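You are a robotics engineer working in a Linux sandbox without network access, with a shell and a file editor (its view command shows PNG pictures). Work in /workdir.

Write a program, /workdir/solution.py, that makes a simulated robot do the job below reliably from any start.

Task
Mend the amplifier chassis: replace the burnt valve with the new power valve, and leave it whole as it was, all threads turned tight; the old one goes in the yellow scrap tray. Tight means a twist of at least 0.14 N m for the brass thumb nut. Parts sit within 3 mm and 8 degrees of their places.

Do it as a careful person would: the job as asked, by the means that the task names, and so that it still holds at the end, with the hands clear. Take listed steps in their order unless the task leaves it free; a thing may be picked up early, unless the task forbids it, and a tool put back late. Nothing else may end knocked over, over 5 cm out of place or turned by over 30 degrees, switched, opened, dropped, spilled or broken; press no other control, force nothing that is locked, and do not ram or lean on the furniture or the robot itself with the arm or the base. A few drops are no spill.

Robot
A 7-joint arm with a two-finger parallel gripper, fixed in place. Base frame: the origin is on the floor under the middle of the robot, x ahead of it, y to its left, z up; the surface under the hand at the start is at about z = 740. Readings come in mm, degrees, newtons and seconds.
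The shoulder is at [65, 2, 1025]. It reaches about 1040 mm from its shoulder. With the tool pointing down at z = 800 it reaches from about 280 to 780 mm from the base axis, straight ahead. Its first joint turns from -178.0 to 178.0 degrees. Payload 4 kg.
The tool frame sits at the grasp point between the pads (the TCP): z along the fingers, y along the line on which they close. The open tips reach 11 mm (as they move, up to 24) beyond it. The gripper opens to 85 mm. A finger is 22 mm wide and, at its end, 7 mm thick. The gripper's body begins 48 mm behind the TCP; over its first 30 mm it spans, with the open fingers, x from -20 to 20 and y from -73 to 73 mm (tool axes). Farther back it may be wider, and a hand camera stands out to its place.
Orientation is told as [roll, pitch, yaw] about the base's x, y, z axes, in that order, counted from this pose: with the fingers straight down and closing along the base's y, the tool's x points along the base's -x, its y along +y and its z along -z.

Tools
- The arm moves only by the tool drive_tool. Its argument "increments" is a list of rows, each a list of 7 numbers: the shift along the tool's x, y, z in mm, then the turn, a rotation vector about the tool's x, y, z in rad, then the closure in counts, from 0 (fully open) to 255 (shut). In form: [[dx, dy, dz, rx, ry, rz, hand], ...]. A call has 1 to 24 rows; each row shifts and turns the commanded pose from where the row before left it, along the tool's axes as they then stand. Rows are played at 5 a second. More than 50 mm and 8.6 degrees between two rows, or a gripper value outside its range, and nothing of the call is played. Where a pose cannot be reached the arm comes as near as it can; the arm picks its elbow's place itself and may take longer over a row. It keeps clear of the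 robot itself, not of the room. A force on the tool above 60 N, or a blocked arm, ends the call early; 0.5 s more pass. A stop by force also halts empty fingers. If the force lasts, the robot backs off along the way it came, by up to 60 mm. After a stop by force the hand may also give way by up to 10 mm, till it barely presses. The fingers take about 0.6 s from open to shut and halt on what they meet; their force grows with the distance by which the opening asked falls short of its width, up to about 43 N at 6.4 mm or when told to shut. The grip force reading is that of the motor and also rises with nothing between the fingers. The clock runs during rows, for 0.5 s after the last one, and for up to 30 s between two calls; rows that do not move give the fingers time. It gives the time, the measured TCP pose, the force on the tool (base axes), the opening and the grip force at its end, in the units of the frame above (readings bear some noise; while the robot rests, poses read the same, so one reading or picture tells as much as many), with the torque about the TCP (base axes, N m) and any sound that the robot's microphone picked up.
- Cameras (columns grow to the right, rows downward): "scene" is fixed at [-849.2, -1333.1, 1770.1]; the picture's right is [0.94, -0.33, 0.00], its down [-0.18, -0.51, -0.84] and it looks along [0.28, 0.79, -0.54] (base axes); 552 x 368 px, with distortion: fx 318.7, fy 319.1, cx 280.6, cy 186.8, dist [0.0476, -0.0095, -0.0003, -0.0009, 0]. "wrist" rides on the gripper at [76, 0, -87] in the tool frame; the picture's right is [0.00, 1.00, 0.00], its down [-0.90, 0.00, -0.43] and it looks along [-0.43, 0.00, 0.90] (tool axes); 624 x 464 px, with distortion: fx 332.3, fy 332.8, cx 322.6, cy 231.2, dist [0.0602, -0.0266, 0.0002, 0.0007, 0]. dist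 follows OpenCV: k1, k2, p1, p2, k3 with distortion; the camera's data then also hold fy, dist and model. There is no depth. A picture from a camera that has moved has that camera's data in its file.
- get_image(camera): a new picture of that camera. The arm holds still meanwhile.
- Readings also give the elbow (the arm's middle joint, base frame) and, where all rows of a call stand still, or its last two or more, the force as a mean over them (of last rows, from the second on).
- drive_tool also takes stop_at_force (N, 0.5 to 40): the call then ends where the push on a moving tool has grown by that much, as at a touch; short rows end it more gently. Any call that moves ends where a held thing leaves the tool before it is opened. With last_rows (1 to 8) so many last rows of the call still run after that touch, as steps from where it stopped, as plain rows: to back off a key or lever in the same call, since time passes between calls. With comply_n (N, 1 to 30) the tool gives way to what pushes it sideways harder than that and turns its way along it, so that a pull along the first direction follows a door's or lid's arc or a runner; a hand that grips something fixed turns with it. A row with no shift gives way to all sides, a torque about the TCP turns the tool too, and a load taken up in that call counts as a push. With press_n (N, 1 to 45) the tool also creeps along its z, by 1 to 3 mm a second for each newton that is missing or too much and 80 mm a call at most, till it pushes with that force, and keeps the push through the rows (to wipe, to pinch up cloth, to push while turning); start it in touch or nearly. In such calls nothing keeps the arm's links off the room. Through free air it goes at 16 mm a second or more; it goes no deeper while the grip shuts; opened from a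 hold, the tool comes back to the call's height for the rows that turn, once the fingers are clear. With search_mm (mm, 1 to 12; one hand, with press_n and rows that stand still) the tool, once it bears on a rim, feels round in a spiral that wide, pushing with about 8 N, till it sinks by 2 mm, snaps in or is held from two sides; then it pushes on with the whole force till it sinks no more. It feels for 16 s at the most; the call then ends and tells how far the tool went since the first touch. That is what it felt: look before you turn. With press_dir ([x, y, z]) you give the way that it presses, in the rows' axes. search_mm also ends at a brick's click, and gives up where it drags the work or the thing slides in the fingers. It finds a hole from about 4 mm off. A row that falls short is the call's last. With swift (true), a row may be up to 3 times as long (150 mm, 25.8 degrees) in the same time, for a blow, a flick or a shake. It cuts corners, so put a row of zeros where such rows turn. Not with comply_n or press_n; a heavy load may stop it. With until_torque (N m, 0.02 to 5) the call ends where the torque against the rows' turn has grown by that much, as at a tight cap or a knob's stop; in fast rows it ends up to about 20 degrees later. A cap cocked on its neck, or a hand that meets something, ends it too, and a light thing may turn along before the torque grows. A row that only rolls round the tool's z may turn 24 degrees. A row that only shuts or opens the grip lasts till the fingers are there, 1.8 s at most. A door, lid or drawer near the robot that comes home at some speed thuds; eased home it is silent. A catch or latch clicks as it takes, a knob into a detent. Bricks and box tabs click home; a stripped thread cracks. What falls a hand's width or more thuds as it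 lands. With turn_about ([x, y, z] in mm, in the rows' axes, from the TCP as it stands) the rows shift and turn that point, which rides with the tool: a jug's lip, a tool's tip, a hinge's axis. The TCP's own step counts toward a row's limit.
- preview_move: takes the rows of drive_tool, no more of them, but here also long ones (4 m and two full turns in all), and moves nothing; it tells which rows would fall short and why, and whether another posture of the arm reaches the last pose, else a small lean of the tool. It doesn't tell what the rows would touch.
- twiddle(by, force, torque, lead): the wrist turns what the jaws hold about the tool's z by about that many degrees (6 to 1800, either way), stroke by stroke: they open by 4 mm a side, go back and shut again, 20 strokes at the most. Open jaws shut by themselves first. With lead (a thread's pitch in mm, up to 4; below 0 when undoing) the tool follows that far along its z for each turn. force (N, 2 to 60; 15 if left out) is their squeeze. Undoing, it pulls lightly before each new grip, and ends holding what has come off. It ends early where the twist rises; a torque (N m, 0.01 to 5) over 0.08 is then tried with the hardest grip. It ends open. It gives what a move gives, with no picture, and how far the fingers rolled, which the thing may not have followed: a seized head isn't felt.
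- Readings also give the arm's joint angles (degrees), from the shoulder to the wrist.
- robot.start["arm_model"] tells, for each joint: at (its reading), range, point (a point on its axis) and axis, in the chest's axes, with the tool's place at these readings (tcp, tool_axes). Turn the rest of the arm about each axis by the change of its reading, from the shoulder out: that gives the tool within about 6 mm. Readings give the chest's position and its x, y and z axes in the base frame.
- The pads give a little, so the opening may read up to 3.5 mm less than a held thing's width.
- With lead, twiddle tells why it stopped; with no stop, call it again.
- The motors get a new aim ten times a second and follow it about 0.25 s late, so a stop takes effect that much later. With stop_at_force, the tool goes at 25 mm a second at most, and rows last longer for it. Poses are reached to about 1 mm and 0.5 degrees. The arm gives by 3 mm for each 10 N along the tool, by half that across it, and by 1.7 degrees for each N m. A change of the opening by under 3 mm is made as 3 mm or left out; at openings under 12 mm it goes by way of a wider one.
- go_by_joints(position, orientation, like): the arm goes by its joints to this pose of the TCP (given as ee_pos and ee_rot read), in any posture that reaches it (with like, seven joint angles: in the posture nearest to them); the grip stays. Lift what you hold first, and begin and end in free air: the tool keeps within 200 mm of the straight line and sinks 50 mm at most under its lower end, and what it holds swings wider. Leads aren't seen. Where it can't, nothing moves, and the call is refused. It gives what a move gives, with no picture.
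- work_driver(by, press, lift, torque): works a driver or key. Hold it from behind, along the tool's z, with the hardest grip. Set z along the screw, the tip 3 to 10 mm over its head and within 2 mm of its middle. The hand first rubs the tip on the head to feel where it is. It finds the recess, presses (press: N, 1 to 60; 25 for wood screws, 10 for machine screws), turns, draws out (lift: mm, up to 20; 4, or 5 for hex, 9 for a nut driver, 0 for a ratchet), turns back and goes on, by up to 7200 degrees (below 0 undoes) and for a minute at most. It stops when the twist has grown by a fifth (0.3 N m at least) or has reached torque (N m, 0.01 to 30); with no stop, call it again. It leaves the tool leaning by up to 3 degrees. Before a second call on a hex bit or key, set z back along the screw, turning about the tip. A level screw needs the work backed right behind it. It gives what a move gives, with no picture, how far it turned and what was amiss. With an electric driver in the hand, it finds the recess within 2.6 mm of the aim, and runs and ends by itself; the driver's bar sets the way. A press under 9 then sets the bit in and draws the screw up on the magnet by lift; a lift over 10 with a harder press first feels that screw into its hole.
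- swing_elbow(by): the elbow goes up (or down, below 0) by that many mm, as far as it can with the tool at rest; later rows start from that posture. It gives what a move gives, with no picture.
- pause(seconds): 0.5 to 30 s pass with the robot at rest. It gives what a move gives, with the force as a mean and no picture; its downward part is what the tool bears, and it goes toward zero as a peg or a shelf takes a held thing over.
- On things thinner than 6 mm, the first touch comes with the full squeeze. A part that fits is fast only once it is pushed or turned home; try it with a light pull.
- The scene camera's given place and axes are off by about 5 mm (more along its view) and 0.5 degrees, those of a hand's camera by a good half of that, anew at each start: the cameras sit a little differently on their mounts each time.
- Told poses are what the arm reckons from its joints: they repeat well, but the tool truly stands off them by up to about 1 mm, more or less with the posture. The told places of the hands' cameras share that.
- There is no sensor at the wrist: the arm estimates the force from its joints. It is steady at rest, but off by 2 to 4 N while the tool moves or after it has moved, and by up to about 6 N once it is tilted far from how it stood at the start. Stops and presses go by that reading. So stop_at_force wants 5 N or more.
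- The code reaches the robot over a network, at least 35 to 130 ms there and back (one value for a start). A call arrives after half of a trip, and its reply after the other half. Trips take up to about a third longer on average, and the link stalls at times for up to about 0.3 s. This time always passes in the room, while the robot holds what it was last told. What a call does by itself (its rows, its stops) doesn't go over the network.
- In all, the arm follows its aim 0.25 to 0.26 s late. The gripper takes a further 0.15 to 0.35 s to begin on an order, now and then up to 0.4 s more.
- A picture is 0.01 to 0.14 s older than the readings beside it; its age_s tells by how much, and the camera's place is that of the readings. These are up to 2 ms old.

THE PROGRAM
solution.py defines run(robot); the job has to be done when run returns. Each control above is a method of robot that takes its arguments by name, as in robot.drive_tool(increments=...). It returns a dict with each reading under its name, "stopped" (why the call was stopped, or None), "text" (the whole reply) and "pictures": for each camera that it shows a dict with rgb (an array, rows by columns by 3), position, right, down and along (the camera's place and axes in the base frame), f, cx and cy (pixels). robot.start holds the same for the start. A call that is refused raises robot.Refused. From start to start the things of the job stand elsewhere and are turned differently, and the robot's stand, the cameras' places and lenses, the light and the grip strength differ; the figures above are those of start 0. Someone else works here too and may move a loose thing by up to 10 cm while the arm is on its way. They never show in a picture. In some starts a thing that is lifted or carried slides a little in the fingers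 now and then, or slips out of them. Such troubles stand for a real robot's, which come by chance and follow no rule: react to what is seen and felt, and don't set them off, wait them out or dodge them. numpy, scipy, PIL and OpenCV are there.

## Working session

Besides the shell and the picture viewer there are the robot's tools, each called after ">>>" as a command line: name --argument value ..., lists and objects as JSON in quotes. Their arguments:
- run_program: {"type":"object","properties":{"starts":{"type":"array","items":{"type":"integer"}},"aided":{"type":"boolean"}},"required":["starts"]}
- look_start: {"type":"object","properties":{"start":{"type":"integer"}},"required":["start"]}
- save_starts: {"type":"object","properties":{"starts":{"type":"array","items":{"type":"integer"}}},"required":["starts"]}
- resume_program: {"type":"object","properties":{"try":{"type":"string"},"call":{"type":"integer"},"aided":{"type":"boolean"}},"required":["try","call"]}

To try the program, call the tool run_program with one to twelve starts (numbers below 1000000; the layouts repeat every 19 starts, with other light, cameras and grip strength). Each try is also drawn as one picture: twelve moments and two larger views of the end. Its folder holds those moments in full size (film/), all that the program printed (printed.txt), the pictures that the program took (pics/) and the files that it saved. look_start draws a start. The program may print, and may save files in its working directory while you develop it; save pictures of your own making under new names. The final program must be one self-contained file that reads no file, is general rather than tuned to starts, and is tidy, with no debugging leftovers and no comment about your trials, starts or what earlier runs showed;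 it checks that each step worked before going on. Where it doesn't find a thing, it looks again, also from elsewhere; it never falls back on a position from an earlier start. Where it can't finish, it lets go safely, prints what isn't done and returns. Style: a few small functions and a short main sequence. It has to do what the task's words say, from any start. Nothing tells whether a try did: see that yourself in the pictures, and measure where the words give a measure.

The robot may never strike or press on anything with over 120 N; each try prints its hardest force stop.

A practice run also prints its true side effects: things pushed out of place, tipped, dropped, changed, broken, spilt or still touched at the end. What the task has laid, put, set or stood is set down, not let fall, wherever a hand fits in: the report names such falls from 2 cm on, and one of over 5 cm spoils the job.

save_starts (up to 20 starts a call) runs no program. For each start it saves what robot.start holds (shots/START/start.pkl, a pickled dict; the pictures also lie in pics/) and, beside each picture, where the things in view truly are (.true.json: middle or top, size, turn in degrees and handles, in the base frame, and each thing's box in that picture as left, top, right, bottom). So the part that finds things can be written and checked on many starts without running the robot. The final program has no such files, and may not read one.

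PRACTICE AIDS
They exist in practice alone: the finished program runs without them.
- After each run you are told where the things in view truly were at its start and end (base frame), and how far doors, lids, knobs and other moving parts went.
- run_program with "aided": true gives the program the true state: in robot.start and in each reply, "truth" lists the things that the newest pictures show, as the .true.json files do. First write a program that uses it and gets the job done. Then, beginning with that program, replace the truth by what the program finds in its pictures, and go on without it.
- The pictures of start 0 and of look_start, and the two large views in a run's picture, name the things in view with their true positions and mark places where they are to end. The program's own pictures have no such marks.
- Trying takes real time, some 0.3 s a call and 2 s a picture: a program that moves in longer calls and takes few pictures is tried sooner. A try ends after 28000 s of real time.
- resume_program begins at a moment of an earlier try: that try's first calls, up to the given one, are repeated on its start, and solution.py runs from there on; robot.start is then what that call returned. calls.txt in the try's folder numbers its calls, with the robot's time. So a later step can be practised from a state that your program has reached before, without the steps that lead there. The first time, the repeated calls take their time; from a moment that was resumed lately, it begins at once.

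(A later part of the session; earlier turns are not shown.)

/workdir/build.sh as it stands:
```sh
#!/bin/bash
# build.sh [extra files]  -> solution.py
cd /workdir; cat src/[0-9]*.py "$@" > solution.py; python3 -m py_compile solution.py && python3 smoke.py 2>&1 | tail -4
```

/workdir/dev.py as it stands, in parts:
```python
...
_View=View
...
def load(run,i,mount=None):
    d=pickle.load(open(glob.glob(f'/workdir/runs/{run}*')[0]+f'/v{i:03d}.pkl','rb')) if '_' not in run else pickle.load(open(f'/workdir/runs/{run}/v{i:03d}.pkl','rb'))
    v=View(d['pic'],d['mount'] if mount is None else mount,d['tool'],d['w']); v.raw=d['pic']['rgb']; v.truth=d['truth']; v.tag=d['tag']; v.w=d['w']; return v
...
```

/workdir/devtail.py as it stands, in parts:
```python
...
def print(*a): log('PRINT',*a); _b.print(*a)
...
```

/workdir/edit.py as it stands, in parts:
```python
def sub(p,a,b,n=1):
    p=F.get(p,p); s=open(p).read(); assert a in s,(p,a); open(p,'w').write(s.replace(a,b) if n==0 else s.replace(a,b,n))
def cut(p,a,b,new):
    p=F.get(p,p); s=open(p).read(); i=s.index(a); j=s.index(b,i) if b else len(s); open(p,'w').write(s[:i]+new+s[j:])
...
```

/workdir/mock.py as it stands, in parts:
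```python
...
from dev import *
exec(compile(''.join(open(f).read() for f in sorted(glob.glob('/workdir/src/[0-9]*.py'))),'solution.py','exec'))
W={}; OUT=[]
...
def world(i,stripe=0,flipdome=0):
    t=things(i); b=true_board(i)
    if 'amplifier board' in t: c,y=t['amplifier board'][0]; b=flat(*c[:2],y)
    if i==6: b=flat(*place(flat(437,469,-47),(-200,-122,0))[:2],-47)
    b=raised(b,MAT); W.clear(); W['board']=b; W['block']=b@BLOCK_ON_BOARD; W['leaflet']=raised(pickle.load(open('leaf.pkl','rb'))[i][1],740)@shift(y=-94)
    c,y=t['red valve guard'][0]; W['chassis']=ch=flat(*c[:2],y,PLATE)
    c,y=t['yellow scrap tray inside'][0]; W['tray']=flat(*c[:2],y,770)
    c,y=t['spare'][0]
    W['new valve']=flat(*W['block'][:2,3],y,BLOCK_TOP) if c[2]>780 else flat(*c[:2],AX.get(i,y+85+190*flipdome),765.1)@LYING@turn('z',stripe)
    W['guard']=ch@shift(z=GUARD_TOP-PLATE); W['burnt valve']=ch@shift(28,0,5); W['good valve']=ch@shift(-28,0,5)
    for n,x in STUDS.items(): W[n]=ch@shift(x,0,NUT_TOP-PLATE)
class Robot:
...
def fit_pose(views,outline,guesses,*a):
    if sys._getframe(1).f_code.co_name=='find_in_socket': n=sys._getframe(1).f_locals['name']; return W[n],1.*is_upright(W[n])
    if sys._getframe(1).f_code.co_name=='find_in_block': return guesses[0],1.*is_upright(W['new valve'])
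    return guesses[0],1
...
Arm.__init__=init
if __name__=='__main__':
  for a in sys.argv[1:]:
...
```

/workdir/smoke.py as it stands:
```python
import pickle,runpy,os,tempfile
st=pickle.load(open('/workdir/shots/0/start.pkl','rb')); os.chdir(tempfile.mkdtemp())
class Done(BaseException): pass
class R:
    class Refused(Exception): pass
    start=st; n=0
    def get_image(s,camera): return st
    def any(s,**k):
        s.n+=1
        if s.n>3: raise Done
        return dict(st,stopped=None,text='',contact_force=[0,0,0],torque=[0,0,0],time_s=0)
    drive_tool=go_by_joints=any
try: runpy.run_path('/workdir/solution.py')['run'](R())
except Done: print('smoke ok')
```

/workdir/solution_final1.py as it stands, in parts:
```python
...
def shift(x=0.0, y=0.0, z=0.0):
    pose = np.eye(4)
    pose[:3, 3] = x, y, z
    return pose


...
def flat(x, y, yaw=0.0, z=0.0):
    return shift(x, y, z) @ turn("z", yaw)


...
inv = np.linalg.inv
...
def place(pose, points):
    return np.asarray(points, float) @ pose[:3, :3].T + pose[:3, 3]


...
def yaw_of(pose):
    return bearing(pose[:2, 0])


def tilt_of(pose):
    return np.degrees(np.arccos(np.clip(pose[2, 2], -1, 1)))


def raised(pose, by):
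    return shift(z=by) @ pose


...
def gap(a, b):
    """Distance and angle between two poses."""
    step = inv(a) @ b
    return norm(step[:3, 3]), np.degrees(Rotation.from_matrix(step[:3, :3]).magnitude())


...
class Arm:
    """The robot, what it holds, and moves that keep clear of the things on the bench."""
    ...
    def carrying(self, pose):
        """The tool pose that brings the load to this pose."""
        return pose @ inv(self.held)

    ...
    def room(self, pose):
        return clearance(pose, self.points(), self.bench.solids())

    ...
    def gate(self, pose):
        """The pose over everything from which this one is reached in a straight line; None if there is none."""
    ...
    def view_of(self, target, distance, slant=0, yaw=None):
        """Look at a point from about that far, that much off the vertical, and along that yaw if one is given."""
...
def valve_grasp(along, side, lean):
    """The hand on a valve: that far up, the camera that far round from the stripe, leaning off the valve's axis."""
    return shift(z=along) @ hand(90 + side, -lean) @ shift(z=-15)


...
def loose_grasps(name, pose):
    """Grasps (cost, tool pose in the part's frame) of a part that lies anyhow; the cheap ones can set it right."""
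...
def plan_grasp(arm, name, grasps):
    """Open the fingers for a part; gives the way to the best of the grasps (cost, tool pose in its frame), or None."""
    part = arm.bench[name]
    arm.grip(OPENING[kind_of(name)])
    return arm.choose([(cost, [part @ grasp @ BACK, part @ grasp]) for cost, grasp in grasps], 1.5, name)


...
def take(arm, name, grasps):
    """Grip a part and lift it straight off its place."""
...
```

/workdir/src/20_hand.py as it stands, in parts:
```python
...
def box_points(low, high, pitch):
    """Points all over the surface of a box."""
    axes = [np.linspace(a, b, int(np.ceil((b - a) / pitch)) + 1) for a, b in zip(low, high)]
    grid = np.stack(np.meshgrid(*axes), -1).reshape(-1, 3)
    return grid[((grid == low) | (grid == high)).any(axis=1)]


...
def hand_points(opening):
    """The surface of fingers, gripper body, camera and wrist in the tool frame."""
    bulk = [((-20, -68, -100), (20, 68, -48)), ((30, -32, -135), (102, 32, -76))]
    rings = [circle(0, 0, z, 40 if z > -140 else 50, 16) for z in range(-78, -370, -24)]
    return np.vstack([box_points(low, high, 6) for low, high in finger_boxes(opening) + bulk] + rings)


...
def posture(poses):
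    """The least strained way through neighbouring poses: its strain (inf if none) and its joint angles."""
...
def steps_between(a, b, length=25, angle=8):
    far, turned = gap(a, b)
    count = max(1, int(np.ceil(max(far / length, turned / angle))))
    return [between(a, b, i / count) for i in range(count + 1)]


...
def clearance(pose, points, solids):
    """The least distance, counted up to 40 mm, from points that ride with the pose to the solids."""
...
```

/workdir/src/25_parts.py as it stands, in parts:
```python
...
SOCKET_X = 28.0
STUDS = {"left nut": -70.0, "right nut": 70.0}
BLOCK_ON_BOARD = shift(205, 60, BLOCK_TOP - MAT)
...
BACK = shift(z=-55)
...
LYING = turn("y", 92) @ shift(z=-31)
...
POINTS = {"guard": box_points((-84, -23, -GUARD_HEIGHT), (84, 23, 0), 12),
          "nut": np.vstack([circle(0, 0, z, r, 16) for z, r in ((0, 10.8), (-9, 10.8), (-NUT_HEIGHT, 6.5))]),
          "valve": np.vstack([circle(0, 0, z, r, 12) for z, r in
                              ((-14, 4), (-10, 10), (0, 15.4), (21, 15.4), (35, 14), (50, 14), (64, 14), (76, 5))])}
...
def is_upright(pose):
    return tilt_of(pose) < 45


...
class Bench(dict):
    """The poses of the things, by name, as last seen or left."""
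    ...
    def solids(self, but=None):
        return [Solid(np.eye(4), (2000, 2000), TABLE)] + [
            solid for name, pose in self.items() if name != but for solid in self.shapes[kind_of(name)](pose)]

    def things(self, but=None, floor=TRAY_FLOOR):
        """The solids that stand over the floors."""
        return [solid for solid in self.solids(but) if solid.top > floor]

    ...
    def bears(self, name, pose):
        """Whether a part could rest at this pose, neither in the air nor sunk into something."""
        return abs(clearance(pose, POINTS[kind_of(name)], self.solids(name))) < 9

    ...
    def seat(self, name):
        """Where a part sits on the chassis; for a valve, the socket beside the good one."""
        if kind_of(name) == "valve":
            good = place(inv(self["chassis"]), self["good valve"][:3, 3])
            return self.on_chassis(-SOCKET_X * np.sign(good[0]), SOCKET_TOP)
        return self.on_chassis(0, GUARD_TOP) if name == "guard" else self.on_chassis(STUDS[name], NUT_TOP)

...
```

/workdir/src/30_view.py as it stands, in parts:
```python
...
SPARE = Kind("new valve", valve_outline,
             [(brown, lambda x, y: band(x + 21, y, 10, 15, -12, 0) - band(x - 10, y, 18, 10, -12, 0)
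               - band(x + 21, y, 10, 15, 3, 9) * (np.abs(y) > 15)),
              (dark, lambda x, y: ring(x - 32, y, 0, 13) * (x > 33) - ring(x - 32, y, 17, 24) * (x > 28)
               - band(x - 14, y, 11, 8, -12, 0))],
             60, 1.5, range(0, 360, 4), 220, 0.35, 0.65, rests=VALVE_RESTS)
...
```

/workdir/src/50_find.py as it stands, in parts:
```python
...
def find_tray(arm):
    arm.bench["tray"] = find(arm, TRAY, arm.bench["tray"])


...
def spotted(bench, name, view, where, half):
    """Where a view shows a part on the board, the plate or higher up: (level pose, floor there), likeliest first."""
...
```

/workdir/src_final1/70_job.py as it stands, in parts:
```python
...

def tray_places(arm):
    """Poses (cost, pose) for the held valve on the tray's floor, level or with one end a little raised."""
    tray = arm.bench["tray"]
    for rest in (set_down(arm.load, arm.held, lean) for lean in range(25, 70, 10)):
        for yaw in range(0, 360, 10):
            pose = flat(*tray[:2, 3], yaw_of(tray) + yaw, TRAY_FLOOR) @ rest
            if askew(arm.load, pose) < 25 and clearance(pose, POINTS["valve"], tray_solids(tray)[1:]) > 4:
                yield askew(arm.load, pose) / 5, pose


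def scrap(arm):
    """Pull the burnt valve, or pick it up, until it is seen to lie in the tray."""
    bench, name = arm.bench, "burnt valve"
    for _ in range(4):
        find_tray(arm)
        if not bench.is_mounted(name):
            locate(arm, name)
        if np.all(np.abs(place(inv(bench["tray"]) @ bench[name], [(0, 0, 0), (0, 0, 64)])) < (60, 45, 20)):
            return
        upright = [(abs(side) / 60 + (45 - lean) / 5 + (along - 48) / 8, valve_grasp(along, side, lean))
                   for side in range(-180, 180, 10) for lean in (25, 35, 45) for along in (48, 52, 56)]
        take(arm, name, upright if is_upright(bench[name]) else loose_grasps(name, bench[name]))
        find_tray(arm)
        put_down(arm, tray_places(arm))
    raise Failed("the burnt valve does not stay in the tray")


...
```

```bash
cd /workdir && cat > t106.py <<'E'
import sys,time
src=sys.argv[1]
s=open('mock.py').read().replace("/workdir/src/[0-9]*.py",f"/workdir/{src}/[0-9]*.py").replace("if __name__=='__main__':","if 0:")
exec(s)
FINE={}
for i in range(19):
    world(i); r=Robot(i); b=Bench({k:v for k,v in W.items() if k not in ('guard','left nut','right nut') and (k!='leaflet' or src=='src')}); arm=Arm(r,b)
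    b['new valve']=b['block']
    arm.view_of(W['tray'][:3,3],300)
    keys=[(side,lean,along) for side in range(-180,180,10) for lean in (25,35,45) for along in (48,52,56)]
    up=[(abs(side)/60+(45-lean)/5+(along-48)/8,valve_grasp(along,side,lean)) for side,lean,along in keys]
    t0=time.time(); poses=plan_grasp(arm,'burnt valve',up); t=time.time()-t0
    g=inv(b['burnt valve'])@poses[1]; k=min(range(len(up)),key=lambda j:sum(gap(up[j][1],g)))
    fine=np.vstack([hand_points(36),box_points((-20,-68,-100),(20,68,-48),3)])
    print(i,keys[k],'clear %.1f'%min(clearance(p,fine,b.things('burnt valve')) for p in steps_between(*poses,4)),'strain %.1f'%posture(poses)[0],posture(poses)[1][-1].round(),'t %.1f'%t,flush=True)
E
(python3 t106.py src_final1 > o1.txt 2>&1 &); python3 t106.py src > o2.txt 2>&1; sleep 3; paste -d'\n' o1.txt o2.txt
```

```text
0 (90, 45, 52) clear -1.0 strain 0.3 [-55.  33.  -0. 124. -52.  57. -27.] t 0.5
0 (100, 45, 56) clear 2.0 strain 0.0 [-53.  35.  -0. 117. -45.  63. -29.] t 1.1
1 (90, 45, 52) clear -1.0 strain 0.1 [ 42.  53.  -0.  74. -37.  83. -43.] t 0.5
1 (80, 45, 56) clear 2.0 strain 0.0 [ 40.  49.  -0.  83. -42.  75. -45.] t 0.9
2 (90, 45, 52) clear -1.0 strain 0.2 [-89.  33.  -0. 122. -51.  58. -28.] t 0.4
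2 (100, 45, 56) clear 2.0 strain 0.0 [-86.  35.   0. 115. -43.  64. -29.] t 0.9
3 (0, 45, 48) clear 4.5 strain 1.4 [-67.  34.  18. 126.  58. -36. 146.] t 0.6
3 (0, 45, 48) clear 4.5 strain 1.4 [-67.  34.  18. 126.  58. -36. 146.] t 0.6
4 (0, 45, 48) clear 4.5 strain 0.0 [-34.  40.   0. 105.  84.  35.  54.] t 0.6
4 (0, 45, 48) clear 4.5 strain 0.0 [-34.  40.   0. 105.  84.  35.  54.] t 0.9
5 (0, 45, 48) clear 4.5 strain 0.0 [-42.  42.  -0. 100. -62.  53. -50.] t 0.4
5 (0, 45, 48) clear 4.5 strain 0.0 [-42.  42.  -0. 100. -62.  53. -50.] t 0.4
6 (90, 45, 52) clear -1.0 strain 0.0 [ 51.  38.   0. 110. -65.  51. -43.] t 0.5
6 (0, 45, 48) clear 4.5 strain 2.3 [  66.   41.  -48.  128.  -76.  -65. -143.] t 0.7
7 (0, 45, 48) clear 4.5 strain 0.0 [-89.  41.  -0. 104. -74.  43. -51.] t 0.8
7 (0, 45, 48) clear 4.5 strain 0.0 [-89.  41.  -0. 104. -74.  43. -51.] t 0.6
8 (0, 45, 48) clear 4.5 strain 0.0 [ 16.  39.   0. 108. -82.  38. -49.] t 0.3
8 (0, 45, 48) clear 4.5 strain 0.0 [ 16.  39.   0. 108. -82.  38. -49.] t 0.4
9 (90, 45, 52) clear -1.0 strain 0.3 [ 24.  54.   0.  71. -34.  87. -40.] t 0.5
9 (10, 45, 56) clear 3.9 strain 2.3 [ 41.  30.  20. 133.  69. -43. 150.] t 1.2
10 (0, 45, 48) clear 4.5 strain 0.0 [ -8.  49.  -0.  83. -47.  70. -49.] t 0.4
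10 (0, 45, 48) clear 4.5 strain 0.0 [ -8.  49.  -0.  83. -47.  70. -49.] t 0.5
11 (0, 45, 48) clear 4.5 strain 0.3 [ 22.  35.   0. 119.  68. -29. 145.] t 0.4
11 (0, 45, 48) clear 4.5 strain 0.3 [ 22.  35.   0. 119.  68. -29. 145.] t 0.4
12 (90, 45, 52) clear -1.0 strain 0.0 [ 33.  40.   0. 104. -58.  56. -44.] t 0.7
12 (0, 45, 48) clear 4.5 strain 2.7 [  52.   35.  -36.  133.  -66.  -52. -146.] t 0.8
13 (90, 45, 52) clear -1.0 strain 0.2 [-80.  57.   0.  64. -39.  85. -50.] t 0.5
13 (0, 45, 48) clear 4.5 strain 2.1 [-49.  33.  18. 128.  32. -30. 152.] t 0.7
14 (90, 45, 52) clear -1.0 strain 0.2 [-50.  53.   0.  74. -34.  86. -39.] t 0.6
14 (80, 45, 56) clear 2.0 strain 0.0 [-52.  49.  -0.  82. -38.  79. -41.] t 0.8
15 (0, 45, 48) clear 4.5 strain 0.0 [  8.  37.  -0. 113.  74. -27. 137.] t 0.4
15 (0, 45, 48) clear 4.5 strain 0.0 [  8.  37.  -0. 113.  74. -27. 137.] t 0.5
16 (0, 45, 48) clear 4.5 strain 0.0 [-60.  42.   0. 100. -80.  35. -58.] t 0.3
16 (0, 45, 48) clear 4.5 strain 0.0 [-60.  42.   0. 100. -80.  35. -58.] t 0.4
17 (90, 45, 52) clear -1.0 strain 0.0 [ 24.  47.   0.  87. -46.  70. -47.] t 0.5
17 (0, 45, 48) clear 4.5 strain 3.3 [  28.   35.  -36.  134.  -44.  -41. -143.] t 2.1
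18 (0, 45, 48) clear 4.5 strain 0.2 [-73.  35.   0. 119.  69. -29. 144.] t 0.6
18 (0, 45, 48) clear 4.5 strain 0.2 [-73.  35.   0. 119.  69. -29. 144.] t 0.5
```

```bash
cd /workdir && python3 - <<'E'
from edit import *
cut('J','        upright = [(abs(side) / 60','        find_tray(arm)\n        put_down','''        take(arm, name, pulling_grasps() if is_upright(bench[name]) else loose_grasps(name, bench[name]))
''')
sub('J','def tray_places(arm):','''def pulling_grasps():
    """Slanting grasps of a standing valve; the higher ones are shallower, so that the palm passes over a stud."""
    for side, lean, up in product(range(-180, 180, 10), (25, 35, 45), (0, 4, 8)):
        yield abs(side) / 60 + (45 - lean) / 5 + up / 8, valve_grasp(48 + up, side, lean) @ shift(z=-up / 2)


def tray_places(arm):''')
sub('t106.py',"up=[(abs(side)/60+(45-lean)/5+(along-48)/8,valve_grasp(along,side,lean)) for side,lean,along in keys]","up=list(pulling_grasps())")
E
python3 t106.py src; sed -n '/^def scrap/,/^def remove_burnt/p' src/70_job.py
```

```text
0 (90, 45, 56) clear 5.1 strain 0.3 [-56.  32.  -0. 123. -51.  58. -28.] t 0.4
1 (80, 45, 56) clear 5.2 strain 0.0 [ 40.  48.  -0.  82. -42.  76. -45.] t 0.3
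2 (90, 45, 56) clear 5.1 strain 0.2 [-89.  32.   0. 121. -50.  59. -29.] t 0.5
3 (0, 45, 48) clear 4.5 strain 1.4 [-67.  34.  18. 126.  58. -36. 146.] t 0.7
4 (0, 45, 48) clear 4.5 strain 0.0 [-34.  40.   0. 105.  84.  35.  54.] t 0.5
5 (0, 45, 48) clear 4.5 strain 0.0 [-42.  42.  -0. 100. -62.  53. -50.] t 0.4
6 (90, 45, 56) clear 5.1 strain 0.0 [ 51.  37.   0. 109. -64.  52. -44.] t 0.6
7 (0, 45, 48) clear 4.5 strain 0.0 [-89.  41.  -0. 104. -74.  43. -51.] t 0.4
8 (0, 45, 48) clear 4.5 strain 0.0 [ 16.  39.   0. 108. -82.  38. -49.] t 0.4
9 (80, 45, 56) clear 5.2 strain 0.0 [ 21.  50.   0.  79. -38.  80. -43.] t 0.5
10 (0, 45, 48) clear 4.5 strain 0.0 [ -8.  49.  -0.  83. -47.  70. -49.] t 0.4
11 (0, 45, 48) clear 4.5 strain 0.3 [ 22.  35.   0. 119.  68. -29. 145.] t 0.4
12 (80, 45, 56) clear 5.2 strain 0.0 [ 33.  36.  -0. 112. -67.  50. -43.] t 0.8
13 (80, 45, 56) clear 5.2 strain 0.0 [-82.  52.  -0.  74. -43.  77. -52.] t 0.5
14 (80, 45, 56) clear 5.2 strain 0.0 [-52.  49.   0.  82. -38.  80. -41.] t 0.4
15 (0, 45, 48) clear 4.5 strain 0.0 [  8.  37.  -0. 113.  74. -27. 137.] t 0.4
16 (0, 45, 48) clear 4.5 strain 0.0 [-60.  42.   0. 100. -80.  35. -58.] t 0.4
17 (80, 45, 56) clear 5.2 strain 0.0 [ 22.  43.   0.  95. -52.  62. -48.] t 0.5
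18 (0, 45, 48) clear 4.5 strain 0.2 [-73.  35.   0. 119.  69. -29. 144.] t 0.5
def scrap(arm):
    """Pull the burnt valve, or pick it up, until it is seen to lie in the tray."""
    bench, name = arm.bench, "burnt valve"
    for _ in range(4):
        find_tray(arm)
        if not bench.is_mounted(name):
            locate(arm, name)
        if np.all(np.abs(place(inv(bench["tray"]) @ bench[name], [(0, 0, 0), (0, 0, 64)])) < (60, 45, 20)):
            return
        take(arm, name, pulling_grasps() if is_upright(bench[name]) else loose_grasps(name, bench[name]))
        find_tray(arm)
        put_down(arm, tray_places(arm))
    raise Failed("the burnt valve does not stay in the tray")


def remove_burnt_valve(arm):
```

```bash
cd /workdir && ./build.sh devtail.py && awk 'length>120' src/*.py | head
```

```text
Trouble: the arm fell short of its pose.
smoke ok
```

>>> resume_program --try "035_start315" --call 34 --aided false

```text
start 315: the program ran to its end; ended at 1281 s after 432 calls; force stops 0; side effects: none; picture: runs/038_start315/film.png
truly, at the start (base frame, mm): amplifier chassis middle [503.0, 378.0, 829.0], turned -28.0 degrees; red valve guard middle [493.0, 358.0, 885.0], turned -28.0 degrees; power valve middle [468.0, 371.0, 841.0], turned -28.0 degrees; power valve middle [771.0, 251.0, 765.0], turned -152.0 degrees; brass thumb nut middle [431.0, 391.0, 900.0], turned -28.0 degrees; brass thumb nut middle [554.0, 325.0, 900.0], turned -28.0 degrees; burnt valve middle [517.0, 345.0, 841.0], turned -28.0 degrees; yellow scrap tray inside top [634.0, 95.0, 754.0], turned -46.0 degrees
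truly, at the end (base frame, mm): amplifier chassis middle [504.0, 378.0, 829.0], turned -28.0 degrees; red valve guard middle [494.0, 359.0, 885.0], turned -28.0 degrees; power valve middle [469.0, 372.0, 841.0], turned -28.0 degrees; power valve middle [518.0, 345.0, 841.0], turned -28.0 degrees; brass thumb nut middle [432.0, 392.0, 900.0], turned -64.0 degrees; brass thumb nut middle [555.0, 325.0, 900.0], turned 37.0 degrees; burnt valve middle [631.0, 102.0, 769.0], turned 35.0 degrees; yellow scrap tray inside top [635.0, 96.0, 754.0], turned -46.0 degrees; amplifier board middle [533.0, 307.0, 753.0], turned -46.0 degrees; amplifier leaflet middle [727.0, 530.0, 873.0], turned -50.0 degrees; yellow scrap tray middle [635.0, 96.0, 762.0], turned -46.0 degrees
truly, parts that move: brown carton right bottom flap turns from 90 (shut) to 0 (open) degrees: 1 at the start, 1 to 1 on the way, 1 at the end; brown carton left bottom flap turns from 90 (shut) to 0 (open) degrees: -1.1 at the start, -1.1 to -1.1 on the way, -1.1 at the end; brown carton front bottom flap turns from 90 (shut) to 0 (open) degrees: 0.2 at the start, 0.2 to 0.2 on the way, 0.2 at the end
Trouble: no place for the new valve is in reach.
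Trouble: the guard is not where it should be.
The amplifier is mended.
```

```bash
cd /workdir; grep -n "LOCATED\|PRINT\|SIGHT\|stopped\|heard" runs/038_start315/log.txt | cut -c1-230 | head -70; grep -n -B14 -A12 "PRINT Trouble: no place" runs/038_start315/log.txt | cut -c1-200
```

```text
29:LOCATED new valve chassis [355.  82. -49.] board [252. 191.   6.] tilt 92
33:      SIGHT new valve q 0.79 off 0.4
37:      SIGHT new valve q 0.71 off 0.1
44:    t200 W239 move<put_down<park [510.5, 224.9, 791.4] [0.2, -2.1, 164.3] F [0.1, 1.7, 1.4] Tz 0.01 w 26.8 q [22, 44, -4, 91, 2, 45, -43] stopped in row 7: the force on the tool changed by as much as was asked; the commanded po
45:    t201 W241 move<put_down<park [510.7, 225.2, 791.1] [0.1, -2.1, 164.3] F [0.5, 0.0, 1.7] Tz -0.1 w 26.8 q [22, 44, -4, 91, 2, 45, -43] stopped in row 3: the force on the tool changed by as much as was asked; the commanded po
46:    t202 W244 move<put_down<park [510.8, 225.1, 791.1] [-0.2, -2.2, 164.3] F [0.8, 0.5, 2.4] Tz -0.01 w 26.8 q [22, 44, -4, 91, 2, 45, -43] stopped in row 3: the force on the tool changed by as much as was asked; the commanded 
55:LOCATED new valve chassis [ 118. -100.  -39.] board [ 81. -53.  16.] tilt 92
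61:      SIGHT new valve q 0.85 off 0.6
65:      SIGHT new valve q 0.85 off 0.4
104:LOCATED new valve chassis [274. -33. -38.] board [209.  57.  16.] tilt 0
109:      SIGHT new valve q 0.78 off 0.7
113:      SIGHT new valve q 0.83 off 0.3
141:LOCATED new valve chassis [274. -33. -38.] board [209.  58.  16.] tilt 0
147:      SIGHT left nut q 0.96 off 0.2
151:      SIGHT left nut q 0.91 off 0.4
161:    t511 W629 twiddle<<genexpr><unscrew [432.4, 391.1, 931.6] [0.2, -0.1, 56.6] F [1.0, 0.5, -1.0] Tz -0.09 w 21.5 q [27, 41, -35, 75, 23, 70, 172] fingers rolled: -310.0 | strokes: 2 | stopped: it has come off its thread and 
165:    t532 W663 move<put_down<park [329.6, 475.5, 776.0] [0.2, 0.0, 14.5] F [-0.2, 0.0, 2.0] Tz 0.19 w 21.5 q [45, 52, -26, 83, 27, 50, 114] stopped in row 9: the force on the tool changed by as much as was asked; the commanded 
172:LOCATED left nut chassis [-201.   26.  -42.] board [-261.  -30.   13.] tilt 0
178:      SIGHT right nut q 0.93 off 0.6
182:      SIGHT right nut q 0.92 off 0.1
192:    t643 W821 twiddle<<genexpr><unscrew [555.7, 324.1, 930.6] [0.1, -0.1, 33.0] F [-0.5, -0.1, -0.9] Tz -0.05 w 20.5 q [24, 45, -17, 62, 13, 74, 171] fingers rolled: -300.0 | strokes: 2 | stopped: it has come off its thread an
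203:LOCATED right nut chassis [144. -83. -42.] board [100. -29.  13.] tilt 0
210:      SIGHT guard q 0.89 off 0.5
214:      SIGHT guard q 0.84 off 0.4
221:    t720 W937 move<put_down<park [497.7, 216.7, 771.5] [0.0, 0.0, 134.4] F [0.5, 0.3, -1.2] Tz 0.05 w 46.0 q [30, 44, 6, 97, -6, 38, -66] stopped in row 9: the force on the tool changed by as much as was asked; the commanded p
226:LOCATED guard chassis [  70. -122.  -38.] board [ 41. -89.  17.] tilt 0
236:      SIGHT burnt valve q 0.78 off 0.6
240:      SIGHT burnt valve q 0.85 off 0.5
243:    t757 W985 move<lift<take [515.4, 336.2, 892.7] [0.0, -45.1, 61.7] F [2.0, 2.3, -2.7] Tz 0.24 w 28.0 q [45, 34, 33, 118, 76, -45, 129] heard: pop
263:LOCATED burnt valve chassis [ 269. -176.  -35.] board [248. -80.  20.] tilt 92
270:LOCATED new valve chassis [274. -32. -38.] board [209.  58.  16.] tilt 0
277:      SIGHT new valve q 0.82 off 0.8
281:      SIGHT new valve q 0.75 off 0.4
285:PRINT Trouble: no place for the new valve is in reach.
305:LOCATED new valve chassis [274. -32. -38.] board [209.  58.  16.] tilt 0
310:      SIGHT new valve q 0.86 off 0.2
314:      SIGHT new valve q 0.89 off 0.2
324:    t883 W1180 move<touch_down<plug_in [515.2, 336.7, 875.3] [0.0, -34.8, 67.6] F [1.7, 2.7, -1.6] Tz 0.31 w 27.5 q [9, 35, -21, 108, -42, 16, -97] stopped in row 9: the force on the tool changed by as much as was asked; the c
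325:    t885 W1185 press<push_home<plug_in [515.4, 337.5, 866.2] [-0.4, -35.4, 68.3] F [-4.1, -0.3, 31.4] Tz 0.51 w 27.5 q [7, 37, -24, 108, -43, 13, -95] heard: snap
342:LOCATED new valve chassis [28.  0.  5.] board [-35.  15.  60.] tilt 1
345:LOCATED guard chassis [  70. -122.  -38.] board [ 41. -89.  17.] tilt 0
350:      SIGHT guard q 0.42 off 1.3
351:PRINT Trouble: the guard is not where it should be.
357:LOCATED guard chassis [  41. -112.  -38.] board [ 10. -88.  17.] tilt 0
362:      SIGHT guard q 0.97 off 0.2
366:      SIGHT guard q 0.96 off 0.1
382:LOCATED left nut chassis [-200.   26.  -42.] board [-261.  -29.   13.] tilt 0
389:      SIGHT left nut q 0.91 off 0.2
393:      SIGHT left nut q 0.91 off 0.1
414:    t1104 W1546 twiddle<tighten<fit_nut [432.2, 391.3, 919.0] [0.2, -0.1, -171.1] F [0.4, 0.9, -1.4] Tz -0.05 w 32.0 q [40, 38, -9, 76, 6, 65, -42] fingers rolled: 323.0 | strokes: 4 | stopped: the twist at the wrist rose to t
416:    t1116 W1574 twiddle<tighten<fit_nut [432.1, 391.6, 918.4] [0.3, -0.2, -176.1] F [-0.6, 0.9, -0.2] Tz 0.01 w 31.2 q [41, 38, -8, 76, 5, 65, -46] fingers rolled: 1.0 | strokes: 2 | stopped: the twist at the wrist rose to the
421:LOCATED right nut chassis [145. -83. -42.] board [101. -29.  13.] tilt 0
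428:      SIGHT right nut q 0.91 off 0.6
432:      SIGHT right nut q 0.89 off 0.3
453:    t1253 W1811 twiddle<tighten<fit_nut [555.7, 324.9, 917.6] [0.0, -0.4, 108.9] F [1.4, 0.3, 0.5] Tz -0.01 w 31.2 q [29, 44, -6, 63, 4, 71, -107] fingers rolled: 277.0 | strokes: 4 | stopped: the twist at the wrist rose to th
455:    t1265 W1836 twiddle<tighten<fit_nut [555.8, 324.9, 918.5] [-0.2, -0.4, 105.6] F [0.8, -0.1, -1.6] Tz -0.01 w 31.2 q [30, 44, -5, 64, 3, 71, -109] fingers rolled: 2.0 | strokes: 2 | stopped: the twist at the wrist rose to t
461:LOCATED burnt valve chassis [ 270. -175.  -35.] board [248. -80.  20.] tilt 92
464:      SIGHT left nut q 0.84 off 1.0
465:      SIGHT right nut q 0.93 off 1.2
466:PRINT The amplifier is mended.
271-    t807 W1059 grip<plan_grasp<ready_spare [684.8, 180.3, 912.8] [-0.1, -22.6, 30.0] F [0.0, 0.4, -1.0] Tz 0.02 w 36.0 q [21, 38, 15, 81, -25, 41, -145] 
272-    t808 W1060 grip<plan_grasp<reach_for [684.9, 180.3, 912.8] [-0.1, -22.6, 30.0] F [-0.2, 0.4, -0.9] Tz 0.02 w 36.0 q [21, 38, 15, 81, -25, 41, -145] 
273-    t810 W1061 move<go_up<travel [685.0, 180.0, 958.4] [-0.1, -22.6, 30.0] F [0.4, 1.0, -1.1] Tz 0.03 w 36.0 q [22, 36, 17, 77, -23, 48, -147] 
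274-    t811 W1063 move<travel<reach_for [672.6, 189.9, 957.7] [-0.2, -44.9, 13.6] F [0.2, 2.3, -0.7] Tz -0.12 w 36.0 q [27, 28, 11, 106, -44, 1, -141] 
275-    t812 W1064 move<travel<reach_for [673.0, 189.5, 862.4] [-0.2, -44.9, 13.6] F [1.1, 2.0, -1.9] Tz 0.02 w 36.0 q [9, 40, -13, 110, -36, -18, -143] 
276-  [look 51] reach_for<take<fit_spare
277-      SIGHT new valve q 0.82 off 0.8
278-    t814 W1067 move<settle<reach_for [684.5, 192.6, 850.2] [-0.2, -44.8, 13.6] F [0.2, 1.9, -0.3] Tz -0.04 w 36.0 q [9, 42, -13, 108, -36, -18, -142] 
279-    t815 W1068 by_joints<settle<reach_for [684.4, 192.2, 850.4] [-0.2, -44.8, 13.6] F [0.9, 2.2, -0.9] Tz -0.05 w 36.0 q [8, 42, -15, 108, -38, -19, -140] 
280-  [look 52] reach_for<take<fit_spare
281-      SIGHT new valve q 0.75 off 0.4
282-    t817 W1071 move<reach_for<take [711.5, 198.8, 822.7] [-0.2, -44.8, 13.7] F [0.9, 1.6, -2.0] Tz 0.03 w 36.0 q [8, 48, -15, 102, -37, -19, -139] 
283-    t818 W1073 grip<take<fit_spare [711.4, 198.7, 822.8] [-0.2, -44.8, 13.7] F [0.4, 1.4, -1.2] Tz 0.02 w 28.0 q [8, 48, -15, 102, -37, -19, -139] 
284-    t820 W1076 move<lift<take [711.2, 198.3, 848.4] [-0.2, -44.8, 13.6] F [0.9, 2.6, -2.1] Tz -0.19 w 28.0 q [10, 44, -12, 102, -41, -15, -138] 
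285:PRINT Trouble: no place for the new valve is in reach.
286-    t823 W1080 move<go_up<travel [634.4, 174.6, 1003.1] [-0.1, -44.8, 13.6] F [1.7, 2.5, -2.9] Tz -0.03 w 28.0 q [39, 20, 27, 110, -45, 8, -141] 
287-    t829 W1087 by_joints<swing<travel [448.0, 358.6, 1028.9] [-0.2, 17.4, 179.9] F [0.3, 0.3, -1.0] Tz -0.16 w 27.5 q [50, 22, 0, 83, 15, 62, -56] 
288-  [look 53] view_of<lookouts<find<find_chassis
289-    t837 W1103 by_joints<swing<travel [719.7, 191.2, 1003.8] [-0.6, -44.8, 90.4] F [0.7, 1.7, -2.8] Tz 0.11 w 27.5 q [-2, 55, 0, 41, -44, 86, -83] 
290-    t838 W1105 move<travel<hover [720.0, 192.0, 867.6] [-0.2, -44.9, 90.4] F [0.7, 0.4, -4.0] Tz 0.17 w 27.5 q [-3, 62, -2, 51, -45, 73, -71] 
291-  [look 54] check_load<stand_in_block<put_by
292-    t844 W1119 move<travel<hover [718.4, 191.5, 867.6] [0.4, -45.7, 88.5] F [0.4, 0.8, -3.1] Tz 0.23 w 27.5 q [-3, 62, -2, 53, -46, 72, -71] 
293-  [look 55] check_load<sight_block<stand_in_block<put_by
294-    t845 W1122 move<settle<touch_down [719.2, 192.4, 840.4] [0.5, -45.7, 88.4] F [1.1, 0.1, -2.3] Tz 0.35 w 27.5 q [-3, 64, -2, 53, -46, 70, -69] 
295-    t846 W1123 by_joints<settle<touch_down [719.2, 192.3, 840.8] [0.4, -45.7, 88.5] F [1.4, 0.5, -2.5] Tz 0.41 w 27.5 q [-3, 64, -2, 53, -46, 70, -69] 
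296-    t848 W1128 move<touch_down<lower [719.4, 191.5, 821.8] [0.4, -45.6, 88.5] F [-1.1, -0.3, 1.0] Tz 0.22 w 27.5 q [-3, 66, -2, 53, -46, 69, -67] 
297-    t850 W1131 grip<release<stand_in_block [719.0, 191.8, 819.9] [0.4, -45.6, 88.5] F [0.8, 1.0, -2.7] Tz 0.25 w 36.0 q [-3, 66, -3, 54, -46, 69, -67] 
```

```bash
cd /workdir && cat > r315b.py <<'E'
import json
from dev import *
from dev import _View
from types import SimpleNamespace as NS
def pic(run,n,mount):
    p=json.load(open(f'runs/{run}/pics/{n:03d}_wrist.json')); p['rgb']=cv2.imread(f'runs/{run}/pics/{n:03d}_wrist.png')[...,::-1].copy()
    return _View(p,mount,[])
d=pickle.load(open('runs/038_start315/v009.pkl','rb')); b=Bench(d['bench']); mount=d['mount']; print(d['tag'],list(b))
print('leaflet',b['leaflet'][:3,3],yaw_of(b['leaflet']))
st=pickle.load(open('shots/11/start.pkl','rb'))
class R:
    start=st
    def drive_tool(s,increments): return dict(st,gripper_width=36.,stopped=None)
for n in (50,52,55,59,80):
    v=pic('035_start315',n,mount); b['new valve']=flat(771,251,-152,765)@LYING
    sp=spotted(b,'new valve',v,flat(771,251,0,765),150)
    print(n,'spotted',[(p[:3,3].round().tolist(),round(yaw_of(p)),f) for p,f in sp[:3]])
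    if sp:
        pose,q=fit_pose([v],valve_outline,[sp[0][0]@shift(x)@LYING for x in (0,-10,10)],SPARE.leeway)
        print('   fit',(pose@inv(LYING))[:3,3],q,'bears',b.bears('new valve',pose),clearance(pose,POINTS['valve'],b.solids('new valve')))
        b['new valve']=pose; arm=Arm(R(),b); g=plan_grasp(arm,'new valve',loose_grasps('new valve',pose))
        print('   grasp',None if g is None else (place(inv(pose)@g[1],(0,0,15)).round(),180-tilt_of(g[1])))
# the refused plugging grasp
d=pickle.load(open('runs/038_start315/v053.pkl','rb')); b=Bench(d['bench']); arm=Arm(R(),b); arm.state=dict(st,gripper_width=28.); arm.load,arm.held=d['load'],d['held']
tool=arm.carrying(b.seat('new valve'))
print(posture([raised(tool,40),tool])[0],posture([raised(tool,45),tool,tool@BACK]),arm.room(raised(tool,45)),arm.gate(raised(tool,45)) is not None,
  [clearance(p,hand_points(37),b.things()) for p in steps_between(raised(tool,45),tool,12)+steps_between(tool,tool@BACK,12)])
E
python3 r315b.py
```

```text
view_of<find_in_block<locate<locate ['board', 'leaflet', 'chassis', 'guard', 'left nut', 'right nut', 'good valve', 'burnt valve', 'tray', 'block', 'new valve']
leaflet [648.34 476.06 740.  ] -50.05571450019228
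50 spotted [([819.0, 277.0, 755.0], 152, 750.0), ([737.0, 384.0, 774.0], -140, 750.0), ([747.0, 372.0, 774.0], -140, 750.0)]
   fit [818.91 278.63 755.14] 0.7638888888888888 bears True 0.0
   grasp (array([-4., -2., 44.]), np.float64(25.697478614754147))
52 spotted [([820.0, 278.0, 755.0], 148, 750.0)]
   fit [818.64 278.33 755.14] 0.8472222222222222 bears True 0.0
   grasp (array([-4., -2., 44.]), np.float64(25.697478614754147))
55 spotted [([825.0, 277.0, 755.0], 144, 750.0), ([770.0, 371.0, 813.0], -12, 805.0), ([749.0, 395.0, 813.0], 84, 805.0)]
   fit [818.68 279.81 755.14] 0.7777777777777778 bears True 0.0
   grasp (array([-4., -2., 44.]), np.float64(25.697478614754147))
59 spotted [([818.0, 277.0, 755.0], 148, 750.0), ([704.0, 217.0, 765.0], 136, 750.0), ([621.0, 208.0, 765.0], 76, 750.0)]
   fit [819.04 279.36 755.14] 0.8194444444444444 bears True 0.0
   grasp (array([-4., -2., 44.]), np.float64(25.697478614754147))
80 spotted [([819.0, 278.0, 755.0], 148, 750.0)]
   fit [818.87 279.05 755.14] 0.875 bears True 0.0
   grasp (array([-4., -2., 44.]), np.float64(25.697478614754147))
0.06813947980825243 (np.float64(0.26130506413370014), array([[ 22.31,  29.18,   0.  , 117.07,  82.8 , -26.96, 128.74],
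       [ 22.31,  35.2 ,   0.  , 118.92,  68.38, -28.93, 145.03],
       [ 18.27,  27.58,  -0.  , 122.67,  79.52, -29.68, 136.37]])) 10.914644061338144 False [np.float64(6.480270350590921), np.float64(5.283748580234402), np.float64(4.480270350590921), np.float64(4.480270350590921), np.float64(4.00037683517711), np.float64(4.00037683517711), np.float64(5.50235416420081), np.float64(10.464405258577951), np.float64(13.22733514523166), np.float64(17.95553753738234), np.float64(24.285316759471343)]
```

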